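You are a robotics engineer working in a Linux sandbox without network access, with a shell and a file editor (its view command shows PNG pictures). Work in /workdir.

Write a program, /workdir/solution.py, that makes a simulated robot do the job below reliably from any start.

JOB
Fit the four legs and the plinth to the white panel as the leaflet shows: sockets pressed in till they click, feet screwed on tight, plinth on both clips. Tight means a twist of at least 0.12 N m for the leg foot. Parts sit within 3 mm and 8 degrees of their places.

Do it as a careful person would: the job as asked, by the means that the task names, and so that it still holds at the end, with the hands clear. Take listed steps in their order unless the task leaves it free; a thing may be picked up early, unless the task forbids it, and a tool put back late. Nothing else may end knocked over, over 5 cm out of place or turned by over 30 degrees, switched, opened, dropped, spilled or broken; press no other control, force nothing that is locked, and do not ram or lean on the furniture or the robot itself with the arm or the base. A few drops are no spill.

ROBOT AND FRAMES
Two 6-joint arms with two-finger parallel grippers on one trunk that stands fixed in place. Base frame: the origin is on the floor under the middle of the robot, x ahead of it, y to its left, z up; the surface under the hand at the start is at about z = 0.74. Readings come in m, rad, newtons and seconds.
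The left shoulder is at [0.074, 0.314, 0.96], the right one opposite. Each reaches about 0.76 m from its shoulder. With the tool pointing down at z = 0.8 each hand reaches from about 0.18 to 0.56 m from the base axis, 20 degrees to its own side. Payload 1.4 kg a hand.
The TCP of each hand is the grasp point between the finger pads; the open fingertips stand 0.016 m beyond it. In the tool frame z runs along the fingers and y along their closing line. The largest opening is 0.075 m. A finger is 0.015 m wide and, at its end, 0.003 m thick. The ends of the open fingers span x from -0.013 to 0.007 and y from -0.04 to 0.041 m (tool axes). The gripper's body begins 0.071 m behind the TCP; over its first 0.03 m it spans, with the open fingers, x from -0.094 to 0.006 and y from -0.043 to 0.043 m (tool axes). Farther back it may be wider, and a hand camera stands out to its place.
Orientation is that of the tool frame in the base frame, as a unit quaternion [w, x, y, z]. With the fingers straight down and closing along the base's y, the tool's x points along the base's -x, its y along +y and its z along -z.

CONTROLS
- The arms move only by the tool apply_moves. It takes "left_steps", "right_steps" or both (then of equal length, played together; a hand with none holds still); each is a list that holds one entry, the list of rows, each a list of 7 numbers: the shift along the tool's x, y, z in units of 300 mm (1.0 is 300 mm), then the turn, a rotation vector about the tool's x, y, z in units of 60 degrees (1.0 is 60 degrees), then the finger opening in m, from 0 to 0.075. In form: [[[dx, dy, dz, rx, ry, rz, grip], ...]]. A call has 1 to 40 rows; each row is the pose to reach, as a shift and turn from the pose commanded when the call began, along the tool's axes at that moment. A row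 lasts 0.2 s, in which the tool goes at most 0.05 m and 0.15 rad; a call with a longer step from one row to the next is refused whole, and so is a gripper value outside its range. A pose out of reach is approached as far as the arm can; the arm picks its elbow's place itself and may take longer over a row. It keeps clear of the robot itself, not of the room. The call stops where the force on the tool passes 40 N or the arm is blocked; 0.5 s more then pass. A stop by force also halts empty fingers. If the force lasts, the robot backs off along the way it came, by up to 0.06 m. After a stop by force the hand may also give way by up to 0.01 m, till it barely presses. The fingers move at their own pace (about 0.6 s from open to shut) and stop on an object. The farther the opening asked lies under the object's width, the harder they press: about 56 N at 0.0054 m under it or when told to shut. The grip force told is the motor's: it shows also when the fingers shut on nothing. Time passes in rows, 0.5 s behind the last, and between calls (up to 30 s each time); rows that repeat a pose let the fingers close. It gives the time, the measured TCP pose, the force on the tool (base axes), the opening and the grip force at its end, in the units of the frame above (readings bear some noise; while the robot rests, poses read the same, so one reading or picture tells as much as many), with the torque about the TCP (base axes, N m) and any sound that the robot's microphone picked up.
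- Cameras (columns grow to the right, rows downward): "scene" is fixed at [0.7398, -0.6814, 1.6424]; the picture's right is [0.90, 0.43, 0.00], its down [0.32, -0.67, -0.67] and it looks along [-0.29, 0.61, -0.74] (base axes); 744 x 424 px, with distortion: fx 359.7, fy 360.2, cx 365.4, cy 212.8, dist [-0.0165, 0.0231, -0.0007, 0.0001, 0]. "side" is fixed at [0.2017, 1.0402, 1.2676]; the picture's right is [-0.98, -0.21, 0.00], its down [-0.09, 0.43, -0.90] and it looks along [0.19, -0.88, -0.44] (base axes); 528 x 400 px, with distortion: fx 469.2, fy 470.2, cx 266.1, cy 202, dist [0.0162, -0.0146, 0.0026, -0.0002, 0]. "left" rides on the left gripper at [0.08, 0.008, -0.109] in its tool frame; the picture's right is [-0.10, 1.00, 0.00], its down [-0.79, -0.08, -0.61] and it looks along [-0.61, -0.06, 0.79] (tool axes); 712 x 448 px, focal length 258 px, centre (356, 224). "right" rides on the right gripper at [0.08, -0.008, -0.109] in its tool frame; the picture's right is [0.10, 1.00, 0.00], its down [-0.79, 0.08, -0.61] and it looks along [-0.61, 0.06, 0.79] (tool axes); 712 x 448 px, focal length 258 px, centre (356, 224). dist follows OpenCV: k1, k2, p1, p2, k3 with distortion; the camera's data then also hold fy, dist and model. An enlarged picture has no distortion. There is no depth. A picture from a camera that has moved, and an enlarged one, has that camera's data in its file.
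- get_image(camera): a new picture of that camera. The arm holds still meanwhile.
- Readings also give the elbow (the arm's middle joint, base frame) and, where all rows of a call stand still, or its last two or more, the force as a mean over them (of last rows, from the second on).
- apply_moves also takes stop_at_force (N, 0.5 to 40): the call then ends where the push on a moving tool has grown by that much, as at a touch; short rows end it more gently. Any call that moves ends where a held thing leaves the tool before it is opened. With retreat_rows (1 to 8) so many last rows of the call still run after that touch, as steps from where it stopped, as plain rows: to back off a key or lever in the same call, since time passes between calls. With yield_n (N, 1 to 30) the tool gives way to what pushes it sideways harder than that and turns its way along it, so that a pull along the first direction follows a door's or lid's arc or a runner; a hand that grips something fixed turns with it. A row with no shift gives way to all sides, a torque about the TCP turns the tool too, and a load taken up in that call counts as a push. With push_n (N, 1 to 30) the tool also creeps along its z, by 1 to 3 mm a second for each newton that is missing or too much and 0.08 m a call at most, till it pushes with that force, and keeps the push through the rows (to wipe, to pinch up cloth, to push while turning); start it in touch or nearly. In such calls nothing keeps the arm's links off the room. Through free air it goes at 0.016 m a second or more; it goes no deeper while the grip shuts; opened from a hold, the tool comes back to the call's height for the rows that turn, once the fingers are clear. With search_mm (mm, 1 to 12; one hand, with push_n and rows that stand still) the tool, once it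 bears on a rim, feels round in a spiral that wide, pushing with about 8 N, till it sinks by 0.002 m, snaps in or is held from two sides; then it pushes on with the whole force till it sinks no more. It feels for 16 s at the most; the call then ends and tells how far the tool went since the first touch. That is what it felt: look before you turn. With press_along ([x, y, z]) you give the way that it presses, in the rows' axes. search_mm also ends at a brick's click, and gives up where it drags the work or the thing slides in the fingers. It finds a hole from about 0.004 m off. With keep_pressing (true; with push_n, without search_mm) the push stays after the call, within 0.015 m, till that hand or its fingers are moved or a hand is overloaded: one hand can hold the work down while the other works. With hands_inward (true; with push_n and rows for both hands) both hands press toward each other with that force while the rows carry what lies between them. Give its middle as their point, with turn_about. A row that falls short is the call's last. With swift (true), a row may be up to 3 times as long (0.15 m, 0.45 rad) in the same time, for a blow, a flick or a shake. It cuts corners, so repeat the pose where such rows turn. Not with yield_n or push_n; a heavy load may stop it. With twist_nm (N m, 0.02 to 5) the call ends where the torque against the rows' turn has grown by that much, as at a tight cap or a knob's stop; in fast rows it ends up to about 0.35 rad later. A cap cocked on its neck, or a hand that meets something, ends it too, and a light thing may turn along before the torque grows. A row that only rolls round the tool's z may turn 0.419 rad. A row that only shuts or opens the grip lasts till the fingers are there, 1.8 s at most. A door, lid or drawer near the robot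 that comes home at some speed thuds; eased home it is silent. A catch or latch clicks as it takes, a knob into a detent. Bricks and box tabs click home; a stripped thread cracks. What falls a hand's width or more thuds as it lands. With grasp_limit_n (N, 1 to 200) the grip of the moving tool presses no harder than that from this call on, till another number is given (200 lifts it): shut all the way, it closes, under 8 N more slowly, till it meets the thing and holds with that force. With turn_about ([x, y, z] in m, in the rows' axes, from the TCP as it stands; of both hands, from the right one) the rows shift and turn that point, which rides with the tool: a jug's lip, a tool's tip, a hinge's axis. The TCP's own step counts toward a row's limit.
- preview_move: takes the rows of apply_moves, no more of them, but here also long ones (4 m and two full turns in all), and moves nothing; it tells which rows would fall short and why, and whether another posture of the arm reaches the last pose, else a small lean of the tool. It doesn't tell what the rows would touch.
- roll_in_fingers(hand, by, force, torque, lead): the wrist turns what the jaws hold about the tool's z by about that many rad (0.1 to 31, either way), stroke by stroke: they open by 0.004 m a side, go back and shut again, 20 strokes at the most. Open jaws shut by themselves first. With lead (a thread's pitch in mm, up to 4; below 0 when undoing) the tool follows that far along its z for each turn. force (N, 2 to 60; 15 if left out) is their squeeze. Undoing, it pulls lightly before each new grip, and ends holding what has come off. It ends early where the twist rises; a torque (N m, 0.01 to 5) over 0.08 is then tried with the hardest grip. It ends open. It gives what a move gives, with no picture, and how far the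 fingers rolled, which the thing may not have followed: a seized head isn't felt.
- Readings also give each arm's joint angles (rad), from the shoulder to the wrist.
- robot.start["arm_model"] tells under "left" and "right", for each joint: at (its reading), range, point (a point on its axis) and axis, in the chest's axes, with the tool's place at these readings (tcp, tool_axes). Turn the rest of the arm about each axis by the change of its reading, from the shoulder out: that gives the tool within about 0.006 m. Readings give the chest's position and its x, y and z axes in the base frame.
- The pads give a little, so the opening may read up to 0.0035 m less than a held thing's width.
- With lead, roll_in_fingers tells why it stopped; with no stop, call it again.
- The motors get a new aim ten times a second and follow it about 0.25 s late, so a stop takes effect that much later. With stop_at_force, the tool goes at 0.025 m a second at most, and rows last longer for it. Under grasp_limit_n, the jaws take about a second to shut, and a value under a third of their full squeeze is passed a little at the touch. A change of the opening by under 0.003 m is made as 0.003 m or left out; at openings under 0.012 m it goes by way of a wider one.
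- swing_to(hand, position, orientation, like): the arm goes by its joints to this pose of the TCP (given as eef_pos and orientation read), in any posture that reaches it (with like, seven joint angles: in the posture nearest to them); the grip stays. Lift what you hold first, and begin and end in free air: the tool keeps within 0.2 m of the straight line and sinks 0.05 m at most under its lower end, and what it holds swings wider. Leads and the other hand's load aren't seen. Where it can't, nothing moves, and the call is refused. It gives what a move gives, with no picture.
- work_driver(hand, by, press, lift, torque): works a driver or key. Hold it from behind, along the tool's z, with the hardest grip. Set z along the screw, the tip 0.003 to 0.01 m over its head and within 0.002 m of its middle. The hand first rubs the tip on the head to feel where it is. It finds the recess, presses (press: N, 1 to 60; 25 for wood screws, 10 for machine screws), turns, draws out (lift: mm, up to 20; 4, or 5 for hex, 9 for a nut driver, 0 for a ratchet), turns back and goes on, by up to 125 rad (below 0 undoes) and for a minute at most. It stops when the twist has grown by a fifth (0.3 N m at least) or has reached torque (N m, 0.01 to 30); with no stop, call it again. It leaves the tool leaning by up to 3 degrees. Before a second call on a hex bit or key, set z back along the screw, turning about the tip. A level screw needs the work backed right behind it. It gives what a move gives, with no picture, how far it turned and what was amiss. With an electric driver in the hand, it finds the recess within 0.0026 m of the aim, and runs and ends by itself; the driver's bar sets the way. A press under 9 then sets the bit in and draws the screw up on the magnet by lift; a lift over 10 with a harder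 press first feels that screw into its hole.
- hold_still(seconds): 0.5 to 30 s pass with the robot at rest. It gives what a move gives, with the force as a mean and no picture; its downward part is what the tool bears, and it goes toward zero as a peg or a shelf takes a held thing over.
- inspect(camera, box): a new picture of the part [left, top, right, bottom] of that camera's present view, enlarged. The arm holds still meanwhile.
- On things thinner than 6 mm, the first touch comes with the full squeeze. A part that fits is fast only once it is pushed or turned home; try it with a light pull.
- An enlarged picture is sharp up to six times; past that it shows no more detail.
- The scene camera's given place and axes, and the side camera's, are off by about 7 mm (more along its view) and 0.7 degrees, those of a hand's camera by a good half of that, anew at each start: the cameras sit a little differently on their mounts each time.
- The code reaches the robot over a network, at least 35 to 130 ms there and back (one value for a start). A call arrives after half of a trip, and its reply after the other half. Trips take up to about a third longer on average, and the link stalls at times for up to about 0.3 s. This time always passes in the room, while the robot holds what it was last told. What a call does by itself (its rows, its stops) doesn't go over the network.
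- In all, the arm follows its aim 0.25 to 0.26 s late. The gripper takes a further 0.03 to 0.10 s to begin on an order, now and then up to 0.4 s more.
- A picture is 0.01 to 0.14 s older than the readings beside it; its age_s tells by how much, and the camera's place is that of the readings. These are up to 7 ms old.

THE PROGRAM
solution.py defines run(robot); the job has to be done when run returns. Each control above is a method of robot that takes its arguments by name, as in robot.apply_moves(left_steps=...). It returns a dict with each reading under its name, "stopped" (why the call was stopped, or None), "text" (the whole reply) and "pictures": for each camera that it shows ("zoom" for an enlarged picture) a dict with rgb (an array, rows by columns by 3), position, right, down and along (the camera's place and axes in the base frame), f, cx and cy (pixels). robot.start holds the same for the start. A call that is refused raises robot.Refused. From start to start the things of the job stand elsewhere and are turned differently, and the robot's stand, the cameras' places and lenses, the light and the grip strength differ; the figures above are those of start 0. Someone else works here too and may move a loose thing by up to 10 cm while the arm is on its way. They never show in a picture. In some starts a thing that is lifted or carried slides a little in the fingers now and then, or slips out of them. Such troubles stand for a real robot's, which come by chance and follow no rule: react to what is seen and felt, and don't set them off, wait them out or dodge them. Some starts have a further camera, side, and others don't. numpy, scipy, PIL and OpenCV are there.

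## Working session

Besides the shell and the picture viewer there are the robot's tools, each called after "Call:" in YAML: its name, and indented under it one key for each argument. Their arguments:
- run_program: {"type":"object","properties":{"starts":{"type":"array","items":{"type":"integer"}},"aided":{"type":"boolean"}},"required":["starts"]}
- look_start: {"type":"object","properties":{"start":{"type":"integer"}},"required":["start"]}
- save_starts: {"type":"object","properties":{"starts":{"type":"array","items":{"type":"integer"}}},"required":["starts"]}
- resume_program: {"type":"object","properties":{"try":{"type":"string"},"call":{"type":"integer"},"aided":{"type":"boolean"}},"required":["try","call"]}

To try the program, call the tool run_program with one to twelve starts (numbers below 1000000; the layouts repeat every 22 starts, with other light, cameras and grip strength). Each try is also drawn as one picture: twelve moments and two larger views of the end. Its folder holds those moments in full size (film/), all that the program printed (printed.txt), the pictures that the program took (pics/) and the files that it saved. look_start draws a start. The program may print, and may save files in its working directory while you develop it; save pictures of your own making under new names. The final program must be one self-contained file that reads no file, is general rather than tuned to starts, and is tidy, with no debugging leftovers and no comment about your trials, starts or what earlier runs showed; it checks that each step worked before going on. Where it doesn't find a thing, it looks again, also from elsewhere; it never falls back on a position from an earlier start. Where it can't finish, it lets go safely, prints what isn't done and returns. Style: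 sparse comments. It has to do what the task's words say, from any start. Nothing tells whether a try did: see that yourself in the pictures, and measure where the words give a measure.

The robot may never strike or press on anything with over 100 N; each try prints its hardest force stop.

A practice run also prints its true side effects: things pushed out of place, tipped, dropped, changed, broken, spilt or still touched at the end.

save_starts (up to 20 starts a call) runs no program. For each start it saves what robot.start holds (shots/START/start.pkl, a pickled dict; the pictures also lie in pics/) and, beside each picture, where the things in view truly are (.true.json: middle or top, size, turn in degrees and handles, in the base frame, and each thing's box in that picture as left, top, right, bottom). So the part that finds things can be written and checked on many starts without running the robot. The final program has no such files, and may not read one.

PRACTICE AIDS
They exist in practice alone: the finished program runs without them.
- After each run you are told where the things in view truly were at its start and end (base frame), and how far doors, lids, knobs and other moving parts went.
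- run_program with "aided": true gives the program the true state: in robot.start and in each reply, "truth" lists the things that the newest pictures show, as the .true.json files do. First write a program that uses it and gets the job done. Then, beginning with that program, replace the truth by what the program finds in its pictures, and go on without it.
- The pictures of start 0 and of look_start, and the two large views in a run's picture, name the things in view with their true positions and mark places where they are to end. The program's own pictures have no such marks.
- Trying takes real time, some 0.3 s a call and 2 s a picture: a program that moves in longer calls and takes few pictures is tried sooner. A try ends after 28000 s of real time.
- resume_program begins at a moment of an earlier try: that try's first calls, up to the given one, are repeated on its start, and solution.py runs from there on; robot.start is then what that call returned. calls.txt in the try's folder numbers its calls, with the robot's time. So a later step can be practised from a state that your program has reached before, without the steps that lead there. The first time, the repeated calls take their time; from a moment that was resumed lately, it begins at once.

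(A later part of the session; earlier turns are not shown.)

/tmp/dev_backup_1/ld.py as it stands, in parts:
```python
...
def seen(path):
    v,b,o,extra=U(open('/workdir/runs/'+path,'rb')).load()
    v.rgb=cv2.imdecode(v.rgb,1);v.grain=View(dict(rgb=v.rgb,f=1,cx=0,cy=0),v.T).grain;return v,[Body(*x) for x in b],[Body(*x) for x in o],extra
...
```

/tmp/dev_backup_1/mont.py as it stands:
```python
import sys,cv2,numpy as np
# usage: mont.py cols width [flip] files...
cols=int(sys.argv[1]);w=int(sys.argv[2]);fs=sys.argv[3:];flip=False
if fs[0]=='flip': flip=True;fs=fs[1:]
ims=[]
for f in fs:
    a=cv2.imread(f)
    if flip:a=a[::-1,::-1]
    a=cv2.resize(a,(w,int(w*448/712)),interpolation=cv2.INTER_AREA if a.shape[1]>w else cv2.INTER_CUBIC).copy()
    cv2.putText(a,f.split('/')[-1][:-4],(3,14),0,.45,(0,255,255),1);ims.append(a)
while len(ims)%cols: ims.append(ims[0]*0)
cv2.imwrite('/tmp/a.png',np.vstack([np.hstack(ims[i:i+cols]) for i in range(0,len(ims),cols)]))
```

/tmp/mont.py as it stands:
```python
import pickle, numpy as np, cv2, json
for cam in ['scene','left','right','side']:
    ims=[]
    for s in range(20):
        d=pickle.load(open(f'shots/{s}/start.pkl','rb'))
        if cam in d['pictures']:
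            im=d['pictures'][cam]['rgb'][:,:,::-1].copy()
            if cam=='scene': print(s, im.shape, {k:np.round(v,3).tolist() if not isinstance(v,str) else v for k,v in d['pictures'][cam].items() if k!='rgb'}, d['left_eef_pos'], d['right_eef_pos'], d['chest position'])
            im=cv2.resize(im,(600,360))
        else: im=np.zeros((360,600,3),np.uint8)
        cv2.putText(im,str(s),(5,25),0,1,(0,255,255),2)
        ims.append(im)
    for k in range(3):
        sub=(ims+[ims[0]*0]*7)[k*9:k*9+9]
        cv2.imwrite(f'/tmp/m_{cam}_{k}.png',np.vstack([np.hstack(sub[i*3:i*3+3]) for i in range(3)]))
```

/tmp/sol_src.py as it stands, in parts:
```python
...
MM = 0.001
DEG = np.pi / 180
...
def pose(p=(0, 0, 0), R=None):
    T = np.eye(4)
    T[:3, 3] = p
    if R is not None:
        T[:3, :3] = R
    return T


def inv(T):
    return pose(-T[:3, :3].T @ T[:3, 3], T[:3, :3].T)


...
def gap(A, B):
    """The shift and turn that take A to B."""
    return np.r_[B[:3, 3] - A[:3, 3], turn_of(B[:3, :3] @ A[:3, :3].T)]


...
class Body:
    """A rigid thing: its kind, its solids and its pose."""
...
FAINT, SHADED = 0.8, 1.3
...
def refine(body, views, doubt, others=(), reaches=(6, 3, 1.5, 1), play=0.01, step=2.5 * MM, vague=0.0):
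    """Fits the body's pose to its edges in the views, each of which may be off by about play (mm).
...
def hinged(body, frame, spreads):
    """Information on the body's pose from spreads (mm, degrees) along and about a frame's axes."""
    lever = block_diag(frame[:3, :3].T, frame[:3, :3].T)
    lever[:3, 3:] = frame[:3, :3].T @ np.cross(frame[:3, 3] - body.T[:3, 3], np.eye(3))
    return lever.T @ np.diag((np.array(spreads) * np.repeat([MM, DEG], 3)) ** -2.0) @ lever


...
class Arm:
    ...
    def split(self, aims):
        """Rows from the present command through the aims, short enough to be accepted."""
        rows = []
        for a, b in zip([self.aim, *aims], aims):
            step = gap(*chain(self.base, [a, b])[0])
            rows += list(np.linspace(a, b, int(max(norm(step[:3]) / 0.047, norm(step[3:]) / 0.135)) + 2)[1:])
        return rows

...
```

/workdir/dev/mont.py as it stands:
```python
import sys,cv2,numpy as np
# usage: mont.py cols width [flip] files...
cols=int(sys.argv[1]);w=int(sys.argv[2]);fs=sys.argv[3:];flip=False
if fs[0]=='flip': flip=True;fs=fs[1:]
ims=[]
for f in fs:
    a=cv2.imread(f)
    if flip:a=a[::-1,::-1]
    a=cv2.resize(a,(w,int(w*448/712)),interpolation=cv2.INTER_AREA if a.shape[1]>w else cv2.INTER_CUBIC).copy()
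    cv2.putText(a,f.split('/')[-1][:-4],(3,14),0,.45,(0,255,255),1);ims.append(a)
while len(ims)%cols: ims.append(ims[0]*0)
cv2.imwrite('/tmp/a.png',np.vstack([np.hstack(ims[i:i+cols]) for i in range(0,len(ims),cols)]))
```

```bash
cd /workdir; uptime; nproc; ls -la --time-style=full-iso runs/060_start31/state_*.pkl runs/060_start31/log.txt runs/061_start39/state_*.pkl runs/061_start39/log.txt | awk '{print $7,$9}' | sort | cut -c1-8,19-; ls -la --time-style=full-iso runs/060_start31/v001* runs/061_start39/v001*.jpg | awk '{print $7,$9}'; dev/LL 060_start31 190 | sed -n '/clip off -1.038/,/!!!!! the plinth is not/p' | head -80
```

```text
 15:41:41 up 15:03,  0 users,  load average: 0.00, 0.03, 0.01
2
14:19:08 runs/060_start31/state_1554.pkl
14:20:21 runs/060_start31/state_1625.pkl
14:23:29 runs/060_start31/state_1724.pkl
14:24:09 runs/060_start31/state_1751.pkl
14:25:44 runs/060_start31/state_1807.pkl
14:27:25 runs/060_start31/state_1863.pkl
14:28:36 runs/060_start31/state_1899.pkl
14:31:24 runs/060_start31/state_2051.pkl
14:31:49 runs/060_start31/state_2072.pkl
14:31:58 runs/060_start31/state_2082.pkl
14:34:22 runs/060_start31/state_2217.pkl
14:34:47 runs/060_start31/state_2238.pkl
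14:34:56 runs/060_start31/state_2248.pkl
14:36:06 runs/060_start31/state_2318.pkl
14:36:32 runs/060_start31/state_2339.pkl
14:37:09 runs/060_start31/state_2367.pkl
14:39:11 runs/060_start31/state_2433.pkl
14:39:13 runs/060_start31/log.txt
15:31:20 runs/061_start39/state_1699.pkl
15:31:57 runs/061_start39/state_1726.pkl
15:34:03 runs/061_start39/state_1788.pkl
15:34:05 runs/061_start39/log.txt
14:19:08.164046580 runs/060_start31/v001_fault.jpg
15:26:55.864195252 runs/061_start39/v001_leg.jpg
clip off -1.0384914396455467
plinth grasp right 4 2.4948129441266547 1.5808739935919174
relook plinth 0.79 114 [-3.7  5.6  1.5 28.3 48.5 21.9]
grasp miss [ 1.1 -1.2  1.2 -0.1  0.6 -3.5] open 0.048
  width 0.0159 0.016
weigh 5.19 [ -2.3  -5.    2.   -2.2 -13.9   6.3] [ 1. -1. -1.  1.  1. -1.]
weigh 5.51 [-3.  -6.8 11.8 -2.7 -5.8  2.7] [ 1. -1. -1.  1.  1.  1.]
carry 0.011172014790580448
weigh 5.34 [  2.1 -10.3  -4.2   1.9  -6.3  -1. ] [ 1. -1.  1. -1. -1. -1.]
measure plinth 0.48 449 [  0.8   0.9  -0.6  57.4 -34.3 -29.4] first 0.48 449
plinth off [15.1735  1.7091 32.3443] [ 3.6619 -0.6502 -1.8279]
  lowered [ 1.2 -0.4 24.9] [-11.6  -0.8  -1. ]
  lowered [ 1.1  2.  25.1] [-3.4 -1.5 -0.6]
  lowered [ 0.2  2.  25. ] [-11.3  -1.7  -1.7]
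measure clip 0.78 100 [-0.3 -0.2 -0.6  3.4 12.2 26. ] first 0.78 100
clip off 1.1820771836142006
measure clip 0.87 196 [-0.9 -0.3 -0.6  8.5  1.9 45.3] first 0.87 196
clip off 1.5573990017171075
measure plinth 0.62 579 [  0.4 -10.4  -4.1  -7.8  22.    9.1] first 0.62 579
plinth off [ 16.933  -10.5999  30.6468] [-0.4943  1.6396  0.525 ]
  lowered [ 1.4  2.4 21.3] [-7.9 -1.  -3. ]
  lowered [ 1.9 -1.9 20.7] [-3.2 -0.3 -0.5]
  lowered [ 2.   3.  21.6] [-9.5 -0.3 -1.3]
measure clip 0.82 151 [-0.4  0.  -0.4  6.7 10.   6.4] first 0.82 151
clip off 1.5483079107929252
measure clip 0.86 196 [ -0.9   0.1  -0.4   8.4   4.2 -10.8] first 0.86 196
clip off 0.9386746210431345
measure plinth 0.70 655 [  0.5  -0.7   1.5   3.8 -10.8  15.1] first 0.70 655
plinth off [16.375  -2.0692 35.3038] [ 0.2531 -0.2753  0.9853]
  lowered [ 1.   4.  23.1] [-6.2 -0.8 -0.7]
  lowered [ 0.5  2.9 22.8] [-6.9 -0.9 -0.6]
  lowered [ 1.3 -3.8 22.6] [-4.6 -0.1  0.7]
!!!!! the plinth doesn't go onto the clips
  lowered [-3.4  0.7  0.6] [-3.  -1.3 -2.6]
  stood [-3.2  3.3  2.1] [-5.1 -1.4  2.9]
panel 0.99 224 [-0.1  0.1  0.1 -0.6  0.8 -0.4]
leaflet 0.60449195
stock [] None
panel 0.44 222 [-0.3 -0.2  0.3  2.7  1.2  0.4]
panel 0.44 221 [-0.3 -0.2  0.3  2.7  1.3  0.4]
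panel 0.44 221 [-0.3 -0.2  0.3  2.7  1.3  0.4]
panel 0.42 198 [-16.1   1.8   0.4   0.8  -7.8   3. ]
leaflet 0.9191253
stock [] [ 0.534  -0.1054  0.8241]
##### fit_plinth None t3032 t3068
measure clip 0.94 216 [ -1.1   0.6   0.1  -2.3   2.3 -36.7] first 0.94 215
clip off -0.5572107467354862
measure clip 0.87 195 [-0.5  0.1 -0.3 11.2  0.6  2.7] first 0.87 195
clip off 1.092620712369498
plinth grasp right 4 1.5956516331680448 1.5956516331680448
relook plinth 0.29 48 [ -3.4  -3.7  -0.2 -52.8  15.1   4.9]
!!!!! the plinth is not where it was
```

```bash
cd /workdir; dev/L 060_start31 | grep -B0 -A4 "^measure plinth\|^relook plinth" | grep "plinth\|\[v" | cut -c1-100 | head -40; dev/L 060_start31 | grep "trimmed\|lowered" | head -20
```

```text
relook plinth 0.79 114 [-3.7  5.6  1.5 28.3 48.5 21.9]
  [v009]
measure plinth 0.48 449 [  0.8   0.9  -0.6  57.4 -34.3 -29.4] first 0.48 449
  [v010]
  [v011]
  [v012]
plinth off [15.1735  1.7091 32.3443] [ 3.6619 -0.6502 -1.8279]
measure plinth 0.62 579 [  0.4 -10.4  -4.1  -7.8  22.    9.1] first 0.62 579
  [v016]
  [v017]
  [v018]
plinth off [ 16.933  -10.5999  30.6468] [-0.4943  1.6396  0.525 ]
measure plinth 0.70 655 [  0.5  -0.7   1.5   3.8 -10.8  15.1] first 0.70 655
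  [v023]
  [v024]
  [v025]
plinth off [16.375  -2.0692 35.3038] [ 0.2531 -0.2753  0.9853]
relook plinth 0.29 48 [ -3.4  -3.7  -0.2 -52.8  15.1   4.9]
  [v031]
!!!!! the plinth is not where it was
relook plinth 0.24 34 [ -6.3   1.5  -0.2   3.2  54.7 -23.7]
  [v037]
!!!!! the plinth is not where it was
relook plinth 0.97 139 [-2.   3.1 -1.3  1.  12.6 -4.9]
  [v043]
measure plinth 0.66 602 [  1.   -0.5   4.8  13.6 -15.9  -1.7] first 0.66 593
  [v044]
  [v045]
  [v046]
plinth off [21.1989  0.0217 37.4079] [ 0.6649 -1.1661 -0.0712]
measure plinth 0.70 528 [ 0.5 -0.5  0.8  5.2 -2.1 -2.8] first 0.70 528
  [v047]
  [v048]
  [v049]
plinth off [-2.5558 -0.4661  9.2808] [0.0374 1.7805 0.0077]
measure plinth 0.81 639 [-0.4 -1.  -1.  -3.2 -4.6 -3.8] first 0.81 639
  [v050]
  [v051]
  [v052]
plinth off [-1.7666 -0.2777  1.5685] [ 0.6196  0.2541 -0.0778]
  trimmed [ 3.1  0.8 37.3] [ 0.3595 -0.762  -0.2109]
  lowered [ 1.2 -0.4 24.9] [-11.6  -0.8  -1. ]
  trimmed [ 1.3  1.2 35.2] [ 0.084  -1.273   0.1243]
  lowered [ 1.1  2.  25.1] [-3.4 -1.5 -0.6]
  trimmed [ 3.  -0.  37.7] [ 0.3457 -0.9504 -0.2272]
  lowered [ 0.2  2.  25. ] [-11.3  -1.7  -1.7]
  trimmed [ 2.2  2.3 36.2] [ 0.3749 -0.918   0.1579]
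  lowered [ 1.4  2.4 21.3] [-7.9 -1.  -3. ]
  trimmed [ 2.5  0.2 35.2] [ 0.1614 -0.7471  0.0391]
  lowered [ 1.9 -1.9 20.7] [-3.2 -0.3 -0.5]
  trimmed [ 3.3  3.1 36.8] [ 0.3133 -1.3971 -0.0398]
  lowered [ 2.   3.  21.6] [-9.5 -0.3 -1.3]
  trimmed [ 1.1  1.4 31. ] [ 0.1315 -0.5376 -0.0214]
  lowered [ 1.   4.  23.1] [-6.2 -0.8 -0.7]
  trimmed [ 2.1  3.  32.5] [-0.0066 -0.6915  0.0131]
  lowered [ 0.5  2.9 22.8] [-6.9 -0.9 -0.6]
  trimmed [ 3.8 -1.1 39.7] [ 0.3386 -1.3175  0.015 ]
  lowered [ 1.3 -3.8 22.6] [-4.6 -0.1  0.7]
  trimmed [2.8 0.7 5.8] [ 0.1069 -0.5753  0.1416]
  lowered [-3.4  0.7  0.6] [-3.  -1.3 -2.6]
```

```bash
cd /workdir/runs/060_start31; python3 /workdir/dev/mont.py 3 660 v010_*.jpg v011_*.jpg v012_*.jpg v016_*.jpg v017_*.jpg v018_*.jpg v023_*.jpg v024_*.jpg v025_*.jpg v031_*.jpg v037_*.jpg v009_*.jpg
```

```text
(no output)
```

View /tmp/a.png

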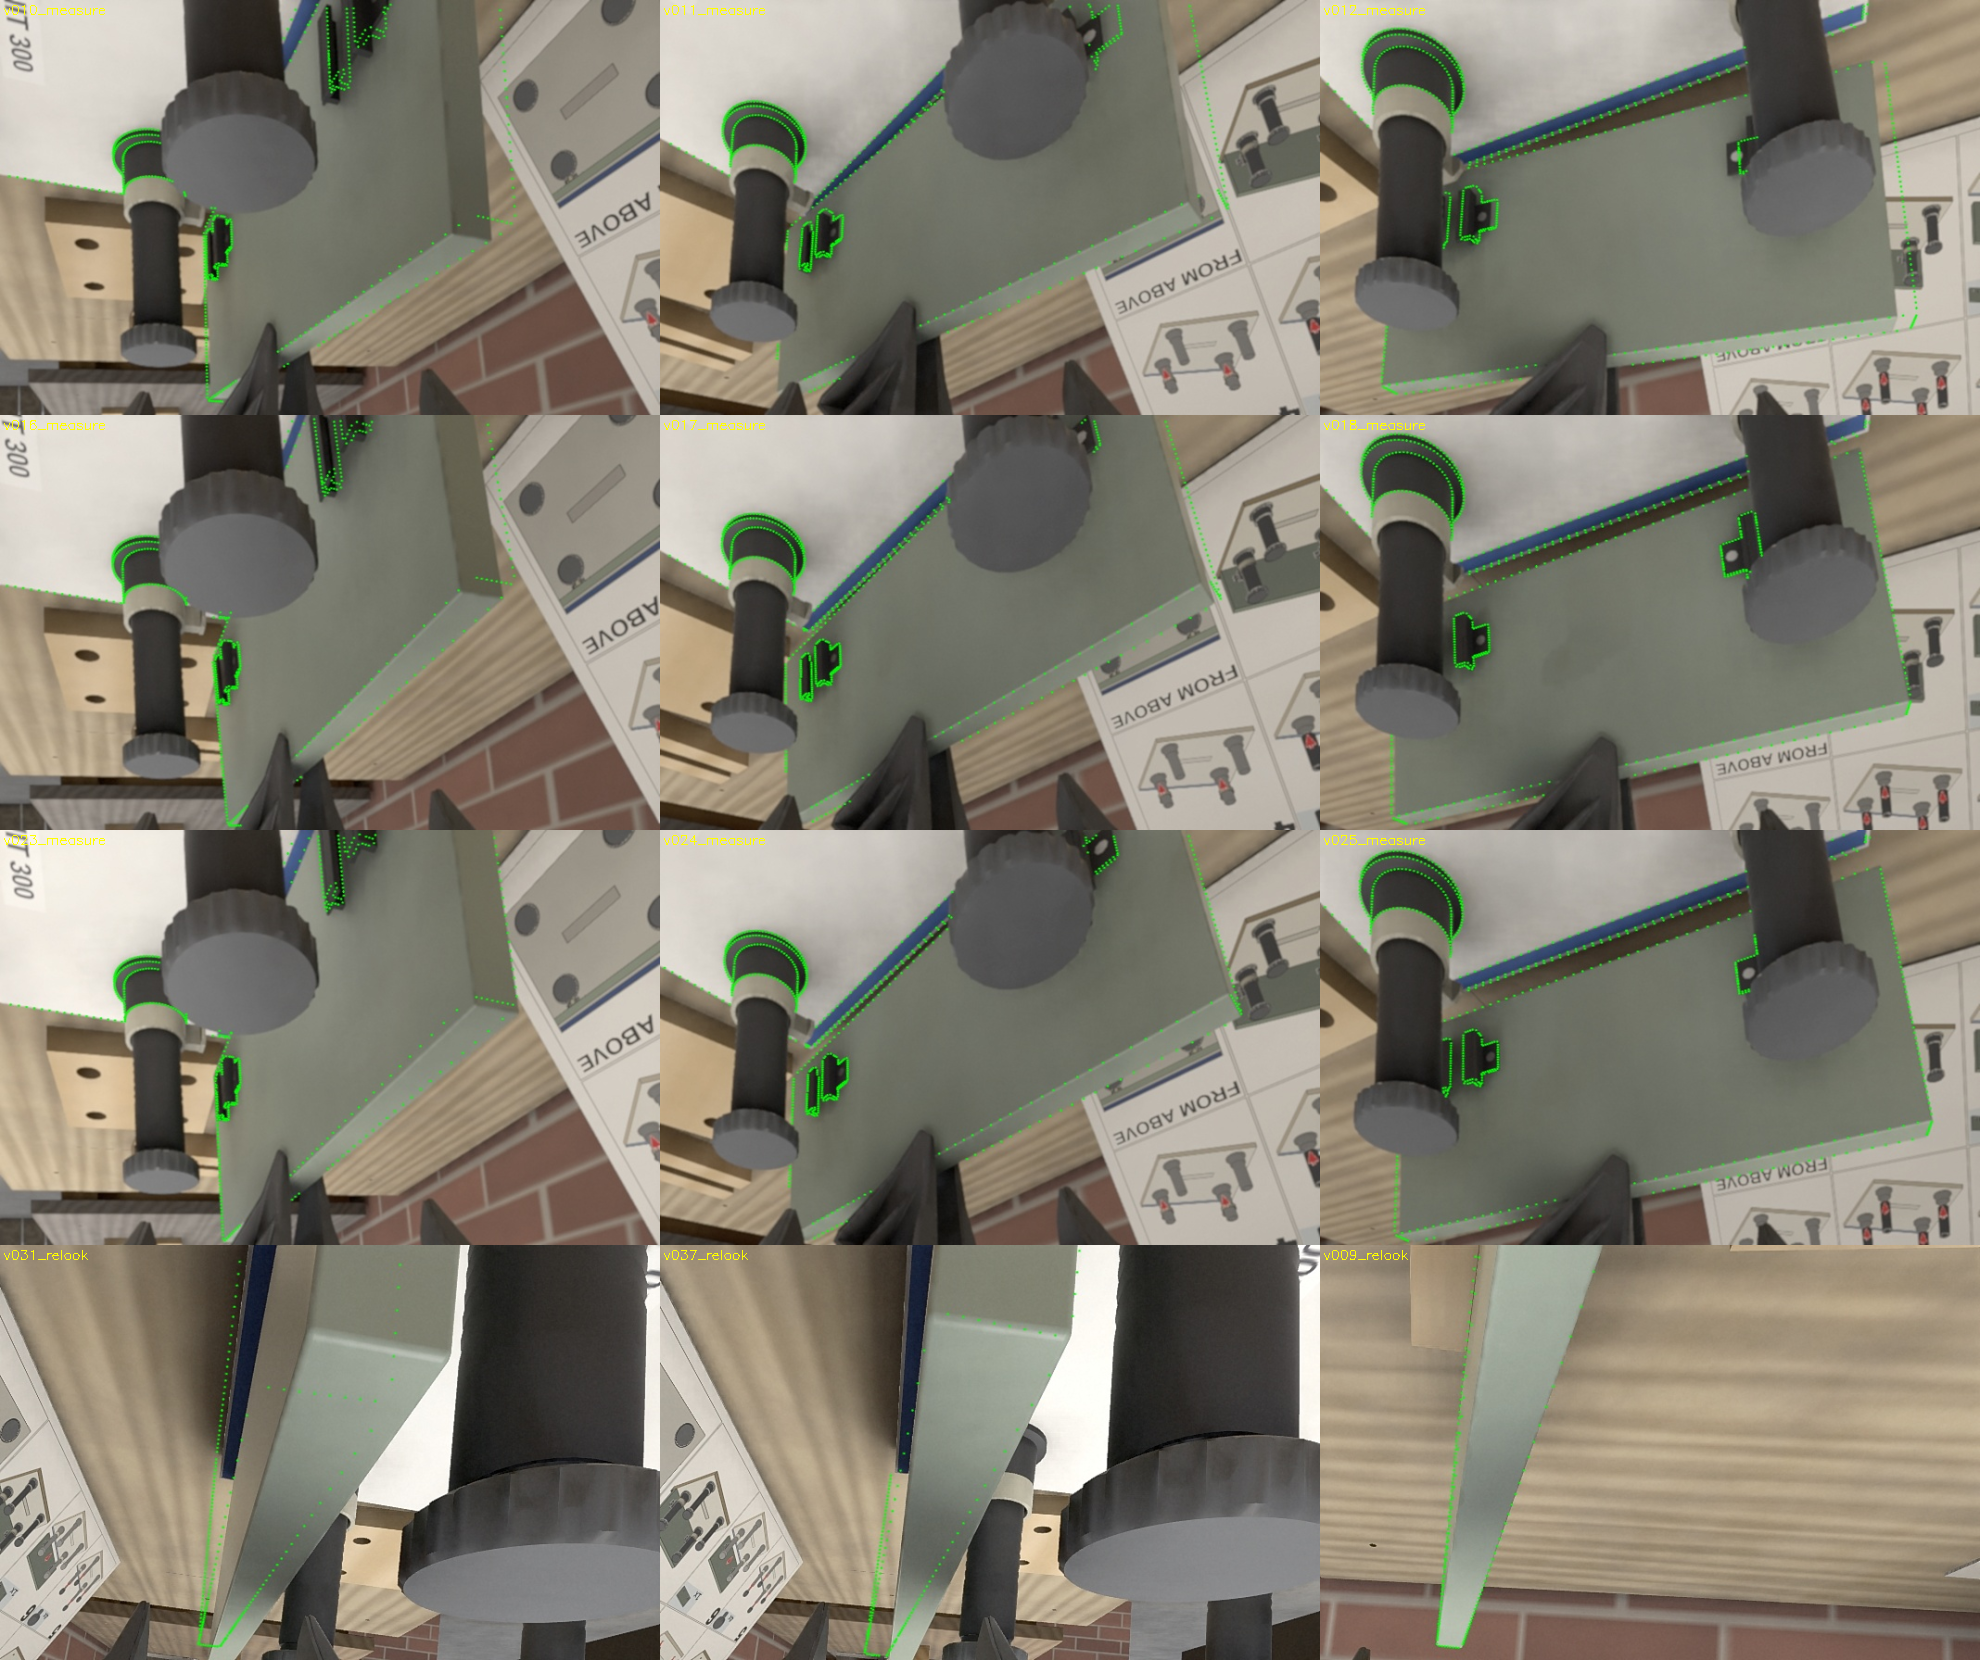

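```bash
cd /workdir; for f in runs/05[0-9]_start*/log.txt runs/06*/log.txt; do grep -q "plinth off" $f && { echo -n "$(basename $(dirname $f)): "; grep "^measure plinth\|  lowered\|stood\|!!!!!" $f | awk '/^measure/{printf "M%s ",$3} /lowered/{gsub(/[][]/," ");printf "z%d ",$4} /stood/{printf "S "} /!!!/{printf "! "}' ; echo; }; done
cd dev; cat > t14.py <<'E'
exec(open('ld.py').read())
import sys
def trial(run,ns,home=None):
    vs=[seen(glob.glob(f'/workdir/runs/{run}/v{n:03d}_measure.pkl')[0].split('runs/')[1]) for n in ns]
    views=[v[0] for v in vs];P,frame=vs[0][1];others=vs[0][2]+[frame]
    T0=P.T.copy();out=[]
    for dx,dy,dz in [(0,0,0),(-15,0,0),(15,0,0),(0,-10,0),(0,10,0),(0,-20,0),(0,20,0)]:
        T=T0@pose(np.array([dx,dy,dz])*MM);s=Body('plinth',T);t=time.time()
        f,c,_=refine(s,views,hinged(s,T,[6,6,5,3,2,2]),others,(14,10,7,5,3,1.5,1),0.2,vague=FAINT)
        g=gap(pose(),inv(T0)@s.T);print((dx,dy),'%.2f %d'%(f,c),(g[:3]*1e3).round(1),(g[3:]/DEG).round(1),'%.1fs'%(time.time()-t))
for ns in ((10,11,12),(16,17,18),(23,24,25)): print(ns);trial('060_start31',ns)
E
python3 t14.py
```

```text
052_start11: ! ! ! M0.86 z27 z25 z16 M0.83 S M0.87 M0.86 S M0.88 M0.84 S M0.87 ! M0.85 S M0.86 M0.80 S M0.79 M0.80 S M0.79 ! M0.86 S M0.87 M0.83 S M0.81 M0.83 S M0.88 ! ! M0.82 S M0.83 M0.83 S M0.79 M0.83 S M0.81 ! ! M0.84 S M0.87 M0.82 S M0.85 M0.82 S M0.81 ! 
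052_start5: ! ! ! M0.33 ! S ! M0.78 M0.25 ! S M0.78 ! S M0.76 M0.82 z23 z23 z21 M0.83 z21 z20 z21 M0.82 S M0.77 
052_start7: M0.78 z18 M0.77 S M0.78 M0.73 S M0.79 
054_start11: ! M0.83 z14 M0.72 z0 S M0.82 ! M0.75 z0 S M0.76 M0.67 z0 S M0.76 M0.74 z1 S M0.75 M0.77 z0 S M0.74 
054_start13: M0.86 z15 M0.80 z0 S M0.87 ! M0.73 z1 S M0.80 M0.68 z1 S M0.90 
054_start5: ! M0.88 z22 z23 z12 M0.76 z0 S M0.82 M0.73 z2 S M0.80 
055_start15: ! ! ! ! ! M0.81 z20 z12 M0.83 z1 S M0.88 
055_start18: M0.81 z21 z21 z12 M0.76 z0 S M0.75 M0.78 z1 S M0.77 
055_start4: ! M0.78 z12 M0.75 z0 S M0.83 
056_start23: ! ! M0.76 z11 M0.74 z0 S M0.80 
056_start25: M0.74 z27 z26 z24 M0.78 z13 M0.72 z0 S M0.80 
056_start36: ! ! M0.80 z11 M0.74 z0 S M0.81 
060_start31: ! M0.48 z24 z25 z25 M0.62 z21 z20 z21 M0.70 z23 z22 z22 ! z0 S ! ! M0.66 z8 M0.70 z0 S M0.81 
061_start39: M0.76 z12 M0.71 z0 S M0.76 
(10, 11, 12)
(0, 0) 0.66 613 [ 0.8 -6.4 -1.3] [0.7 0.6 1. ] 0.3s
(-15, 0) 0.25 208 [-13.2  -7.4  -2.6] [-1.7  0.4 -2.6] 0.3s
(15, 0) 0.37 354 [ 6.1 -5.5 -4.5] [-0.8  0.9 -1.7] 0.3s
(0, -10) 0.69 643 [ 0.7 -6.4 -1. ] [0.9 0.4 1.1] 0.3s
(0, 10) 0.45 422 [ 0.8  4.2 -1. ] [0.1 0.3 0.1] 0.3s
(0, -20) 0.69 636 [ 0.7 -6.4 -1. ] [0.9 0.4 1.1] 0.3s
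(0, 20) 0.34 330 [-1.4 20.4  0.8] [-0.3  0.  -0.7] 0.3s
(16, 17, 18)
(0, 0) 0.68 636 [-0.8 -0.2  0.9] [ 0.5 -0.5  0.8] 0.3s
(-15, 0) 0.26 230 [-12.1  -1.   -0.2] [ 0.6 -1.6  1.2] 0.3s
(15, 0) 0.35 317 [-3.   0.5  4.5] [-0.3  4.2 -0.8] 0.3s
(0, -10) 0.69 636 [-0.8 -0.3  0.9] [ 0.5 -0.5  0.8] 0.3s
(0, 10) 0.54 508 [ 0.3 -0.2 -0.5] [-0.4  0.3 -0.3] 0.3s
(0, -20) 0.38 342 [  1.2 -19.6  -1. ] [0.7 0.3 1.3] 0.3s
(0, 20) 0.39 352 [-1.8 21.4  1.3] [-0.7 -0.2 -1.4] 0.3s
(23, 24, 25)
(0, 0) 0.70 653 [-0.  0.  0.] [-0. -0.  0.] 0.3s
(-15, 0) 0.27 239 [-13.3   0.2  -1.1] [0.3 0.  0.8] 0.3s
(15, 0) 0.42 386 [-2.7  2.6  4. ] [ 1.4  3.  -0.3] 0.3s
(0, -10) 0.70 654 [-0. -0.  0.] [-0.  0. -0.] 0.3s
(0, 10) 0.57 523 [ 0.5  0.6 -0.5] [-0.8  0.4 -0.9] 0.3s
(0, -20) 0.39 346 [  0.1 -19.    0.1] [-0.5  0.  -0.6] 0.3s
(0, 20) 0.35 310 [-2.2 19.   2.8] [-0.6 -0.8 -0.5] 0.3s
```

```bash
cd /workdir; sed -n '/    def plinth(self/,/    def leaflet/p' dev/p6_find.py; sed -n '/    def fitted(self/,/    def overlap/p' dev/p6_find.py; cd dev; cat > t15.py <<'E'
exec(open('ld.py').read())
for n in (31,37,9,43):
    v,(P,),others,_=seen(f'060_start31/v{n:03d}_relook.pkl');T0=P.T.copy()
    for reaches in ((7,5,3,1.5,1),(14,10,7,5,3,1.5,1)):
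        s=Body('plinth',T0)
        for k in range(3):
            f,c,_=refine(s,[v],hinged(s,pose(s.middle),[4,4,2,4,4,5]),others,reaches,vague=FAINT)
            g=gap(pose(),inv(T0)@s.T);print(n,reaches[0],k,'%.2f %d'%(f,c),(g[:3]*1e3).round(1),(g[3:]/DEG).round(1))
E
python3 t15.py
```

```text
    def plinth(self, others):
        grid = table_grid(0.004)

        def shapes(x, y):
            out = np.maximum(abs(x) - 0.008, abs(y) - 0.15)
            return [share(out < 0) - 0.5 * share((out > 0.004) & (out < 0.025))]

        top = self.filled(grid + Z * (TABLE + 0.143), LEAFY) ** 2
        score, yaw = best_match(grid, [top], shapes, 0.18, np.arange(0, 180, 3) * DEG)
        for at in peaks(score, 0.2, 30, 2):
            sides = []
            for flip in (0, np.pi):
                T = pose(grid[at] + Z * (TABLE + 0.008), turn(Z * (yaw[at] + flip))) @ pose(-8 * MM * X)
                body = Body("plinth", T)
                found = self.fitted(body, others, [15, 15, 6, 2, 2, 5], (15, 12, 8, 5, 3, 1.5))
                rails = apply(body.T, [(-7 * MM, y * MM, SLOT_HEIGHT * MM) for y in (-110, -90, 90, 110)])
                facing = [(view.eye - body.middle) @ body.T[:3, 0] < -0.1 for view in self.views]
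                classes = self.classes_at(rails)[facing]
                sides.append(((classes == DARK).sum() / ((classes > 0).sum() + 4), found, body))
            _, found, body = max(sides, key=lambda side: side[0])
            if found > 0.3:
                return body
        return None

    def clips(self, others):
        grid, candidates = table_grid(0.002), []

        def shapes(x, y):
            r, tab = np.hypot(x, y), (x > 0.02) & (x < 0.035) & (abs(y) < np.where(x > 0.031, 0.009, 0.003))
            return [share((abs(r - 0.0195) < 0.002) | tab) - 0.5 * share((abs(r - 0.0265) < 0.002) & ~tab)
                    - 0.5 * share(abs(r - 0.013) < 0.002)]

        for level in (TABLE, PANEL_TOP + 0.002):
            light, grey = self.surface(grid + Z * (level + CLIP_TOP * MM))
            pale = np.clip(light, -0.3, 0.6) + np.minimum(grey, 0.6 - grey)
            score, yaw = best_match(grid, [pale], shapes, 0.04, np.arange(0, 360, 12) * DEG)
            candidates += [(score[at], pose(grid[at] + Z * level, turn(Z * yaw[at])))
                           for at in peaks(score, 0.08, 12, 6)]
        fits = []
        for _, T in sorted(candidates, key=lambda c: -c[0])[:8]:
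            body = Body("clip", T)
            fits.append((self.fitted(body, others, [5, 5, 3, 3, 3, 12], (4, 3, 2, 1.5)), body))
        return fits

    def dark_guesses(self):
        """Resting poses that fill the space which is dark in all views, likeliest first."""
        pitch = 0.006
        grid, guesses = table_grid(pitch), []
        hull = [self.filled(grid + Z * (TABLE + z), DARK) ** 3 for z in np.arange(0.003, 0.165, pitch)]
        hull = np.pad(np.float32(hull), ((0, 4), (16, 16), (16, 16)))
        for kind in ("socket", "tube", "foot"):
            poses = resting_poses(kind)
            scores = np.zeros((len(poses), *grid.shape[:2]), np.float32)
            for T, score in zip(poses, scores):
                for points, sign in zip(inside_and_outside(kind), (1, -1)):
                    cells = np.round(apply(T, points) / pitch - [-16, -16, 0.5]).astype(int)
                    cells = cells[cells[:, 2] >= 0]
                    score += sign / len(cells) * sum(hull[k, i:i + len(score), j:j + score.shape[1]]
                                                     for i, j, k in cells)
            for i, j in peaks(scores.max(0), 0.22, 5, 14):
                near = np.s_[max(i - 2, 0):i + 3, max(j - 2, 0):j + 3]
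                for T, score in zip(poses, scores):
                    weight = np.exp(40 * score[near])[..., None]
                    at = (grid[near] * weight).sum((0, 1)) / weight.sum() + Z * TABLE
                    if score[near].max() > 0.6 * scores[:, i, j].max():
                        guesses.append((score[near].max() + 0.2 * (lean(T) < 0.1), kind, nudged(T, at)))
        return [guess[1:] for guess in sorted(guesses, key=lambda guess: -guess[0])]

    def dark_parts(self, others):
        fits = []
        for kind, T in self.dark_guesses():
            body = Body(kind, T)
            tried = [found for found, old in fits if norm(old.middle - body.middle) < 0.025]
            taken = any(found > 0.68 and old.distance(body.middle) < 0.015 for found, old in fits)
            if not taken and len(tried) < 50 and len(fits) < 400:
                fits.append((self.fitted(body, others, [8, 8, 4, 12, 12, 12]), body))
        return fits

    def overlap(self, body, ground):
        """The dark and the bare area that the body covers in a mean view, in square metres."""
        sunk = any(under.distance(apply(body.T, 8 * MM * Z)) < 0 for under in ground)
        body = Body(body.kind, body.T, body.solids[sunk:])
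        areas, seen = np.zeros(4), 0.01
        for i in self.best_for(body):
            view = self.views[i]
            inner = cv2.erode(view.covered([body]), np.ones((3, 3), np.uint8))
            counts, depth = np.bincount(self.tones[i][..., 2][inner > 0], minlength=4), view.project(body.middle)[1]
            areas += counts * (depth / view.f) ** 2 * depth / norm(body.middle - view.eye)
            seen += counts[1:].sum() / max(counts.sum(), 1)
        return areas[DARK] / seen, areas[BARE] / seen

    def bore_shows(self, T, others):
        """How much the views speak for a dark bore at the top end of a tube at T."""
        mouth = apply(T, ring(12) * 0.004 + TUBE_TOP * MM * Z)
        flank, votes = apply(T, np.outer(np.linspace(0.04, 0.086, 12), Z)), 0.0
        for view in self.views:
            facing = unit(view.eye - mouth[0]) @ T[:3, 2] - 0.3
            if facing > 0 and view.shows(np.vstack([mouth, flank]), others).all():
                dark, lit = (view.rgb[tuple(np.int32(view.project(points)[0] + 0.5).T[::-1])].mean(1) + 3
                             for points in (mouth, flank))
                votes += facing ** 2 * np.log(0.22 * np.median(lit) / np.percentile(dark, 20))
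        return votes

    def parts(self, ground, fixed):
        """The loose parts on the table or the ground bodies, apart from the fixed ones."""
        self.hide(fixed)
        parts, ranked = [], []
        for found, body in self.dark_parts(ground + fixed):
            if found > 0.4:
                dark, bare = self.overlap(body, ground)
                ranked.append((max(dark - bare, 0) * found ** 2, body, dark > 2.3 * bare))
        ranked += [(found * 1e-7, body, found > 0.5) for found, body in self.clips(ground + fixed)]
        for _, body, likely in sorted(ranked, key=lambda entry: -entry[0]):
            points = apply(body.T, inside_and_outside(body.kind)[0])
            if likely and all((other.distance(points) < 0).mean() < 0.1 for other in fixed + parts):
                body.found = self.fitted(body, ground + fixed + parts, [4, 4, 4, 6, 6, 6], (3, 1.5))
                if body.found > 0.4:
                    parts.append(body)
        for tube in (part for part in parts if part.kind == "tube" and lean(part.T) > 0.8):
            others = [body for body in ground + fixed + parts if body is not tube]
            tube.T = max(tube.T, tube.T @ pose(TUBE_TOP * MM * Z, turn(X * np.pi)), key=lambda T: self.bore_shows(T, others))
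        return parts


RESTING_LEANS = {"socket": (0, 27, 103, 180), "tube": (0, 90), "foot": (0, 61, 90, 180), "clip": (0,)}


def resting(kind, tilt, heading):
    """The pose of a part that rests on the plane z = 0, with its middle over the origin."""
    body = Body(kind, pose(R=turn(Z * heading) @ turn(Y * tilt)))
    return nudged(body.T, -np.r_[body.middle[:2], apply(body.T, body.points)[:, 2].min()])


@functools.cache
def resting_poses(kind):
    poses = []
    for tilt in RESTING_LEANS[kind]:
        levels = (0, 0.007, 0.018) if tilt == 0 else (0, 0.018) if tilt > 20 else (0,)
        for level, heading in itertools.product(levels, range(0, 360, 30 if tilt % 180 else 360)):
            poses.append(nudged(resting(kind, tilt * DEG, heading * DEG), Z * level))
    return poses


@functools.cache
def inside_and_outside(kind):
    body = Body(kind, pose())
    points = np.random.default_rng(0).uniform(body.points.min(0) - 0.014, body.points.max(0) + 0.014, (3000, 3))
    distance = body.distance(points)
    return points[distance < -MM][:60], points[(distance > 0.006) & (distance < 0.014)][:80]
    def fitted(self, body, others, doubt, reaches=(8, 5, 3, 1.5)):
        """Fits the body to the views that show it best; gives the share of its edges that were found."""
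        views = [self.views[i] for i in self.best_for(body)]
        near = [other for other in others if norm(other.middle - body.middle) < 0.2 + other.radius]
        found, count, _ = refine(body, views, doubt, near, reaches, 1.0, 4 * MM)
        return found if count > 30 and len(views) > 1 else 0.0

    def blocks(self):
        grid = table_grid(0.004)
        light, grey = self.surface(grid + Z * (TABLE + 0.02))

        def shapes(x, y):
            out = np.maximum(abs(x), abs(y)) - 0.075
            return [share(out < 0) - share((out > 0) & (out < 0.016))]

        warm = np.clip(0.5 * light - grey, 0, 0.25) * (grey < 0.1)
        score, yaw = best_match(grid, [warm], shapes, 0.13, np.arange(-45, 45, 3) * DEG)
        tops = sorted(peaks(score, 0.08, 35, 2), key=lambda at: at[1])
        return [Body(kind, pose(grid[at] + Z * TABLE, turn(Z * yaw[at])))
                for kind, at in zip(("high block", "block"), tops)]

    def leaflet(self, panel):
        grid = table_grid(0.004) + Z * TABLE
        _, grey, classes = self.gather(grid)
        paper = ((grey > 140) & (classes > 0)).sum(0) / np.maximum((classes > 0).sum(0), 1)
        paper[panel.distance(grid + 0.009 * Z) < 0.015] = 0

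        def shapes(x, y):
            out = np.maximum(-x, abs(y) - 0.21)
            return [share((out < 0) & (x < 0.05)) - share((out > 0) & (out < 0.02) & (x < 0.03))]

        score, yaw = best_match(grid, [paper * (grid[..., 0] > panel.T[0, 3])], shapes, 0.25, np.arange(-20, 21, 2) * DEG)
        log("leaflet", score.max())
        return [Body("leaflet", pose(grid[at], turn(Z * yaw[at]))) for at in peaks(score, 0.35, 50, 1)]

    def plinth(self, others):
        grid = table_grid(0.004)

        def shapes(x, y):
            out = np.maximum(abs(x) - 0.008, abs(y) - 0.15)
            return [share(out < 0) - 0.5 * share((out > 0.004) & (out < 0.025))]

        top = self.filled(grid + Z * (TABLE + 0.143), LEAFY) ** 2
        score, yaw = best_match(grid, [top], shapes, 0.18, np.arange(0, 180, 3) * DEG)
        for at in peaks(score, 0.2, 30, 2):
            sides = []
            for flip in (0, np.pi):
                T = pose(grid[at] + Z * (TABLE + 0.008), turn(Z * (yaw[at] + flip))) @ pose(-8 * MM * X)
                body = Body("plinth", T)
                found = self.fitted(body, others, [15, 15, 6, 2, 2, 5], (15, 12, 8, 5, 3, 1.5))
                rails = apply(body.T, [(-7 * MM, y * MM, SLOT_HEIGHT * MM) for y in (-110, -90, 90, 110)])
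                facing = [(view.eye - body.middle) @ body.T[:3, 0] < -0.1 for view in self.views]
                classes = self.classes_at(rails)[facing]
                sides.append(((classes == DARK).sum() / ((classes > 0).sum() + 4), found, body))
            _, found, body = max(sides, key=lambda side: side[0])
            if found > 0.3:
                return body
        return None

    def clips(self, others):
        grid, candidates = table_grid(0.002), []

        def shapes(x, y):
            r, tab = np.hypot(x, y), (x > 0.02) & (x < 0.035) & (abs(y) < np.where(x > 0.031, 0.009, 0.003))
            return [share((abs(r - 0.0195) < 0.002) | tab) - 0.5 * share((abs(r - 0.0265) < 0.002) & ~tab)
                    - 0.5 * share(abs(r - 0.013) < 0.002)]

        for level in (TABLE, PANEL_TOP + 0.002):
            light, grey = self.surface(grid + Z * (level + CLIP_TOP * MM))
            pale = np.clip(light, -0.3, 0.6) + np.minimum(grey, 0.6 - grey)
            score, yaw = best_match(grid, [pale], shapes, 0.04, np.arange(0, 360, 12) * DEG)
            candidates += [(score[at], pose(grid[at] + Z * level, turn(Z * yaw[at])))
                           for at in peaks(score, 0.08, 12, 6)]
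        fits = []
        for _, T in sorted(candidates, key=lambda c: -c[0])[:8]:
            body = Body("clip", T)
            fits.append((self.fitted(body, others, [5, 5, 3, 3, 3, 12], (4, 3, 2, 1.5)), body))
        return fits

    def dark_guesses(self):
        """Resting poses that fill the space which is dark in all views, likeliest first."""
        pitch = 0.006
        grid, guesses = table_grid(pitch), []
        hull = [self.filled(grid + Z * (TABLE + z), DARK) ** 3 for z in np.arange(0.003, 0.165, pitch)]
        hull = np.pad(np.float32(hull), ((0, 4), (16, 16), (16, 16)))
        for kind in ("socket", "tube", "foot"):
            poses = resting_poses(kind)
            scores = np.zeros((len(poses), *grid.shape[:2]), np.float32)
            for T, score in zip(poses, scores):
                for points, sign in zip(inside_and_outside(kind), (1, -1)):
                    cells = np.round(apply(T, points) / pitch - [-16, -16, 0.5]).astype(int)
                    cells = cells[cells[:, 2] >= 0]
                    score += sign / len(cells) * sum(hull[k, i:i + len(score), j:j + score.shape[1]]
                                                     for i, j, k in cells)
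            for i, j in peaks(scores.max(0), 0.22, 5, 14):
                near = np.s_[max(i - 2, 0):i + 3, max(j - 2, 0):j + 3]
                for T, score in zip(poses, scores):
                    weight = np.exp(40 * score[near])[..., None]
                    at = (grid[near] * weight).sum((0, 1)) / weight.sum() + Z * TABLE
                    if score[near].max() > 0.6 * scores[:, i, j].max():
                        guesses.append((score[near].max() + 0.2 * (lean(T) < 0.1), kind, nudged(T, at)))
        return [guess[1:] for guess in sorted(guesses, key=lambda guess: -guess[0])]

    def dark_parts(self, others):
        fits = []
        for kind, T in self.dark_guesses():
            body = Body(kind, T)
            tried = [found for found, old in fits if norm(old.middle - body.middle) < 0.025]
            taken = any(found > 0.68 and old.distance(body.middle) < 0.015 for found, old in fits)
            if not taken and len(tried) < 50 and len(fits) < 400:
                fits.append((self.fitted(body, others, [8, 8, 4, 12, 12, 12]), body))
        return fits

    def overlap(self, body, ground):
31 7 0 0.34 60 [ 5.  -0.  -0.3] [ 0.  -3.4  1.6]
31 7 1 0.50 63 [-11.3  -2.    0.2] [-1.2  3.   1.7]
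31 7 2 0.39 49 [-11.6  -3.9   1.6] [-3.6  3.1  1.6]
31 14 0 0.45 45 [-3.1 -0.9  2.9] [-2.1 -2.1  4. ]
31 14 1 0.51 52 [-5.6 -1.5  4.6] [-1.5 -0.7  3.6]
31 14 2 0.55 56 [-6.5 -1.8  6. ] [-1.2 -0.   3.4]
37 7 0 0.24 34 [-0.7  1.1 -0.1] [ 0.   0.4 -0.3]
37 7 1 0.24 35 [-1.1  1.9 -0.6] [ 0.2  0.6 -0.3]
37 7 2 0.27 39 [-0.9  2.4 -0.8] [ 0.2  0.4 -0.3]
37 14 0 0.23 33 [-3.   0.2  0.2] [ 0.   1.4 -0.6]
37 14 1 0.22 33 [-2.   0.1  0. ] [ 0.   0.9 -0.6]
37 14 2 0.23 33 [-3.   0.3 -0. ] [ 0.1  1.1 -0.3]
9 7 0 0.81 119 [ 0.  -1.4  0.6] [-0.1  0.1  0. ]
9 7 1 0.84 123 [-0.1 -2.5  0.7] [-0.1  0.1  0. ]
9 7 2 0.85 120 [-0.1 -3.5  0.8] [-0.   0.1  0. ]
9 14 0 0.82 120 [ 0.  -1.3  0.6] [-0.2  0.   0. ]
9 14 1 0.84 124 [-0.1 -2.5  0.7] [-0.1  0.1  0. ]
9 14 2 0.91 128 [-0.1 -4.   1.2] [-0.2  0.1  0. ]
43 7 0 0.95 135 [-0.1  0.4 -0.1] [ 0.  0. -0.]
43 7 1 0.95 137 [-0.1  0.4 -0.1] [ 0.  0. -0.]
43 7 2 0.95 136 [-0.1  0.4 -0.1] [ 0.  0. -0.]
43 14 0 0.97 138 [-0.1  0.3 -0.1] [ 0.  0. -0.]
43 14 1 0.97 139 [-0.1  0.4 -0.1] [ 0.  0. -0.]
43 14 2 0.96 138 [-0.1  0.4 -0.1] [ 0.  0. -0.]
```

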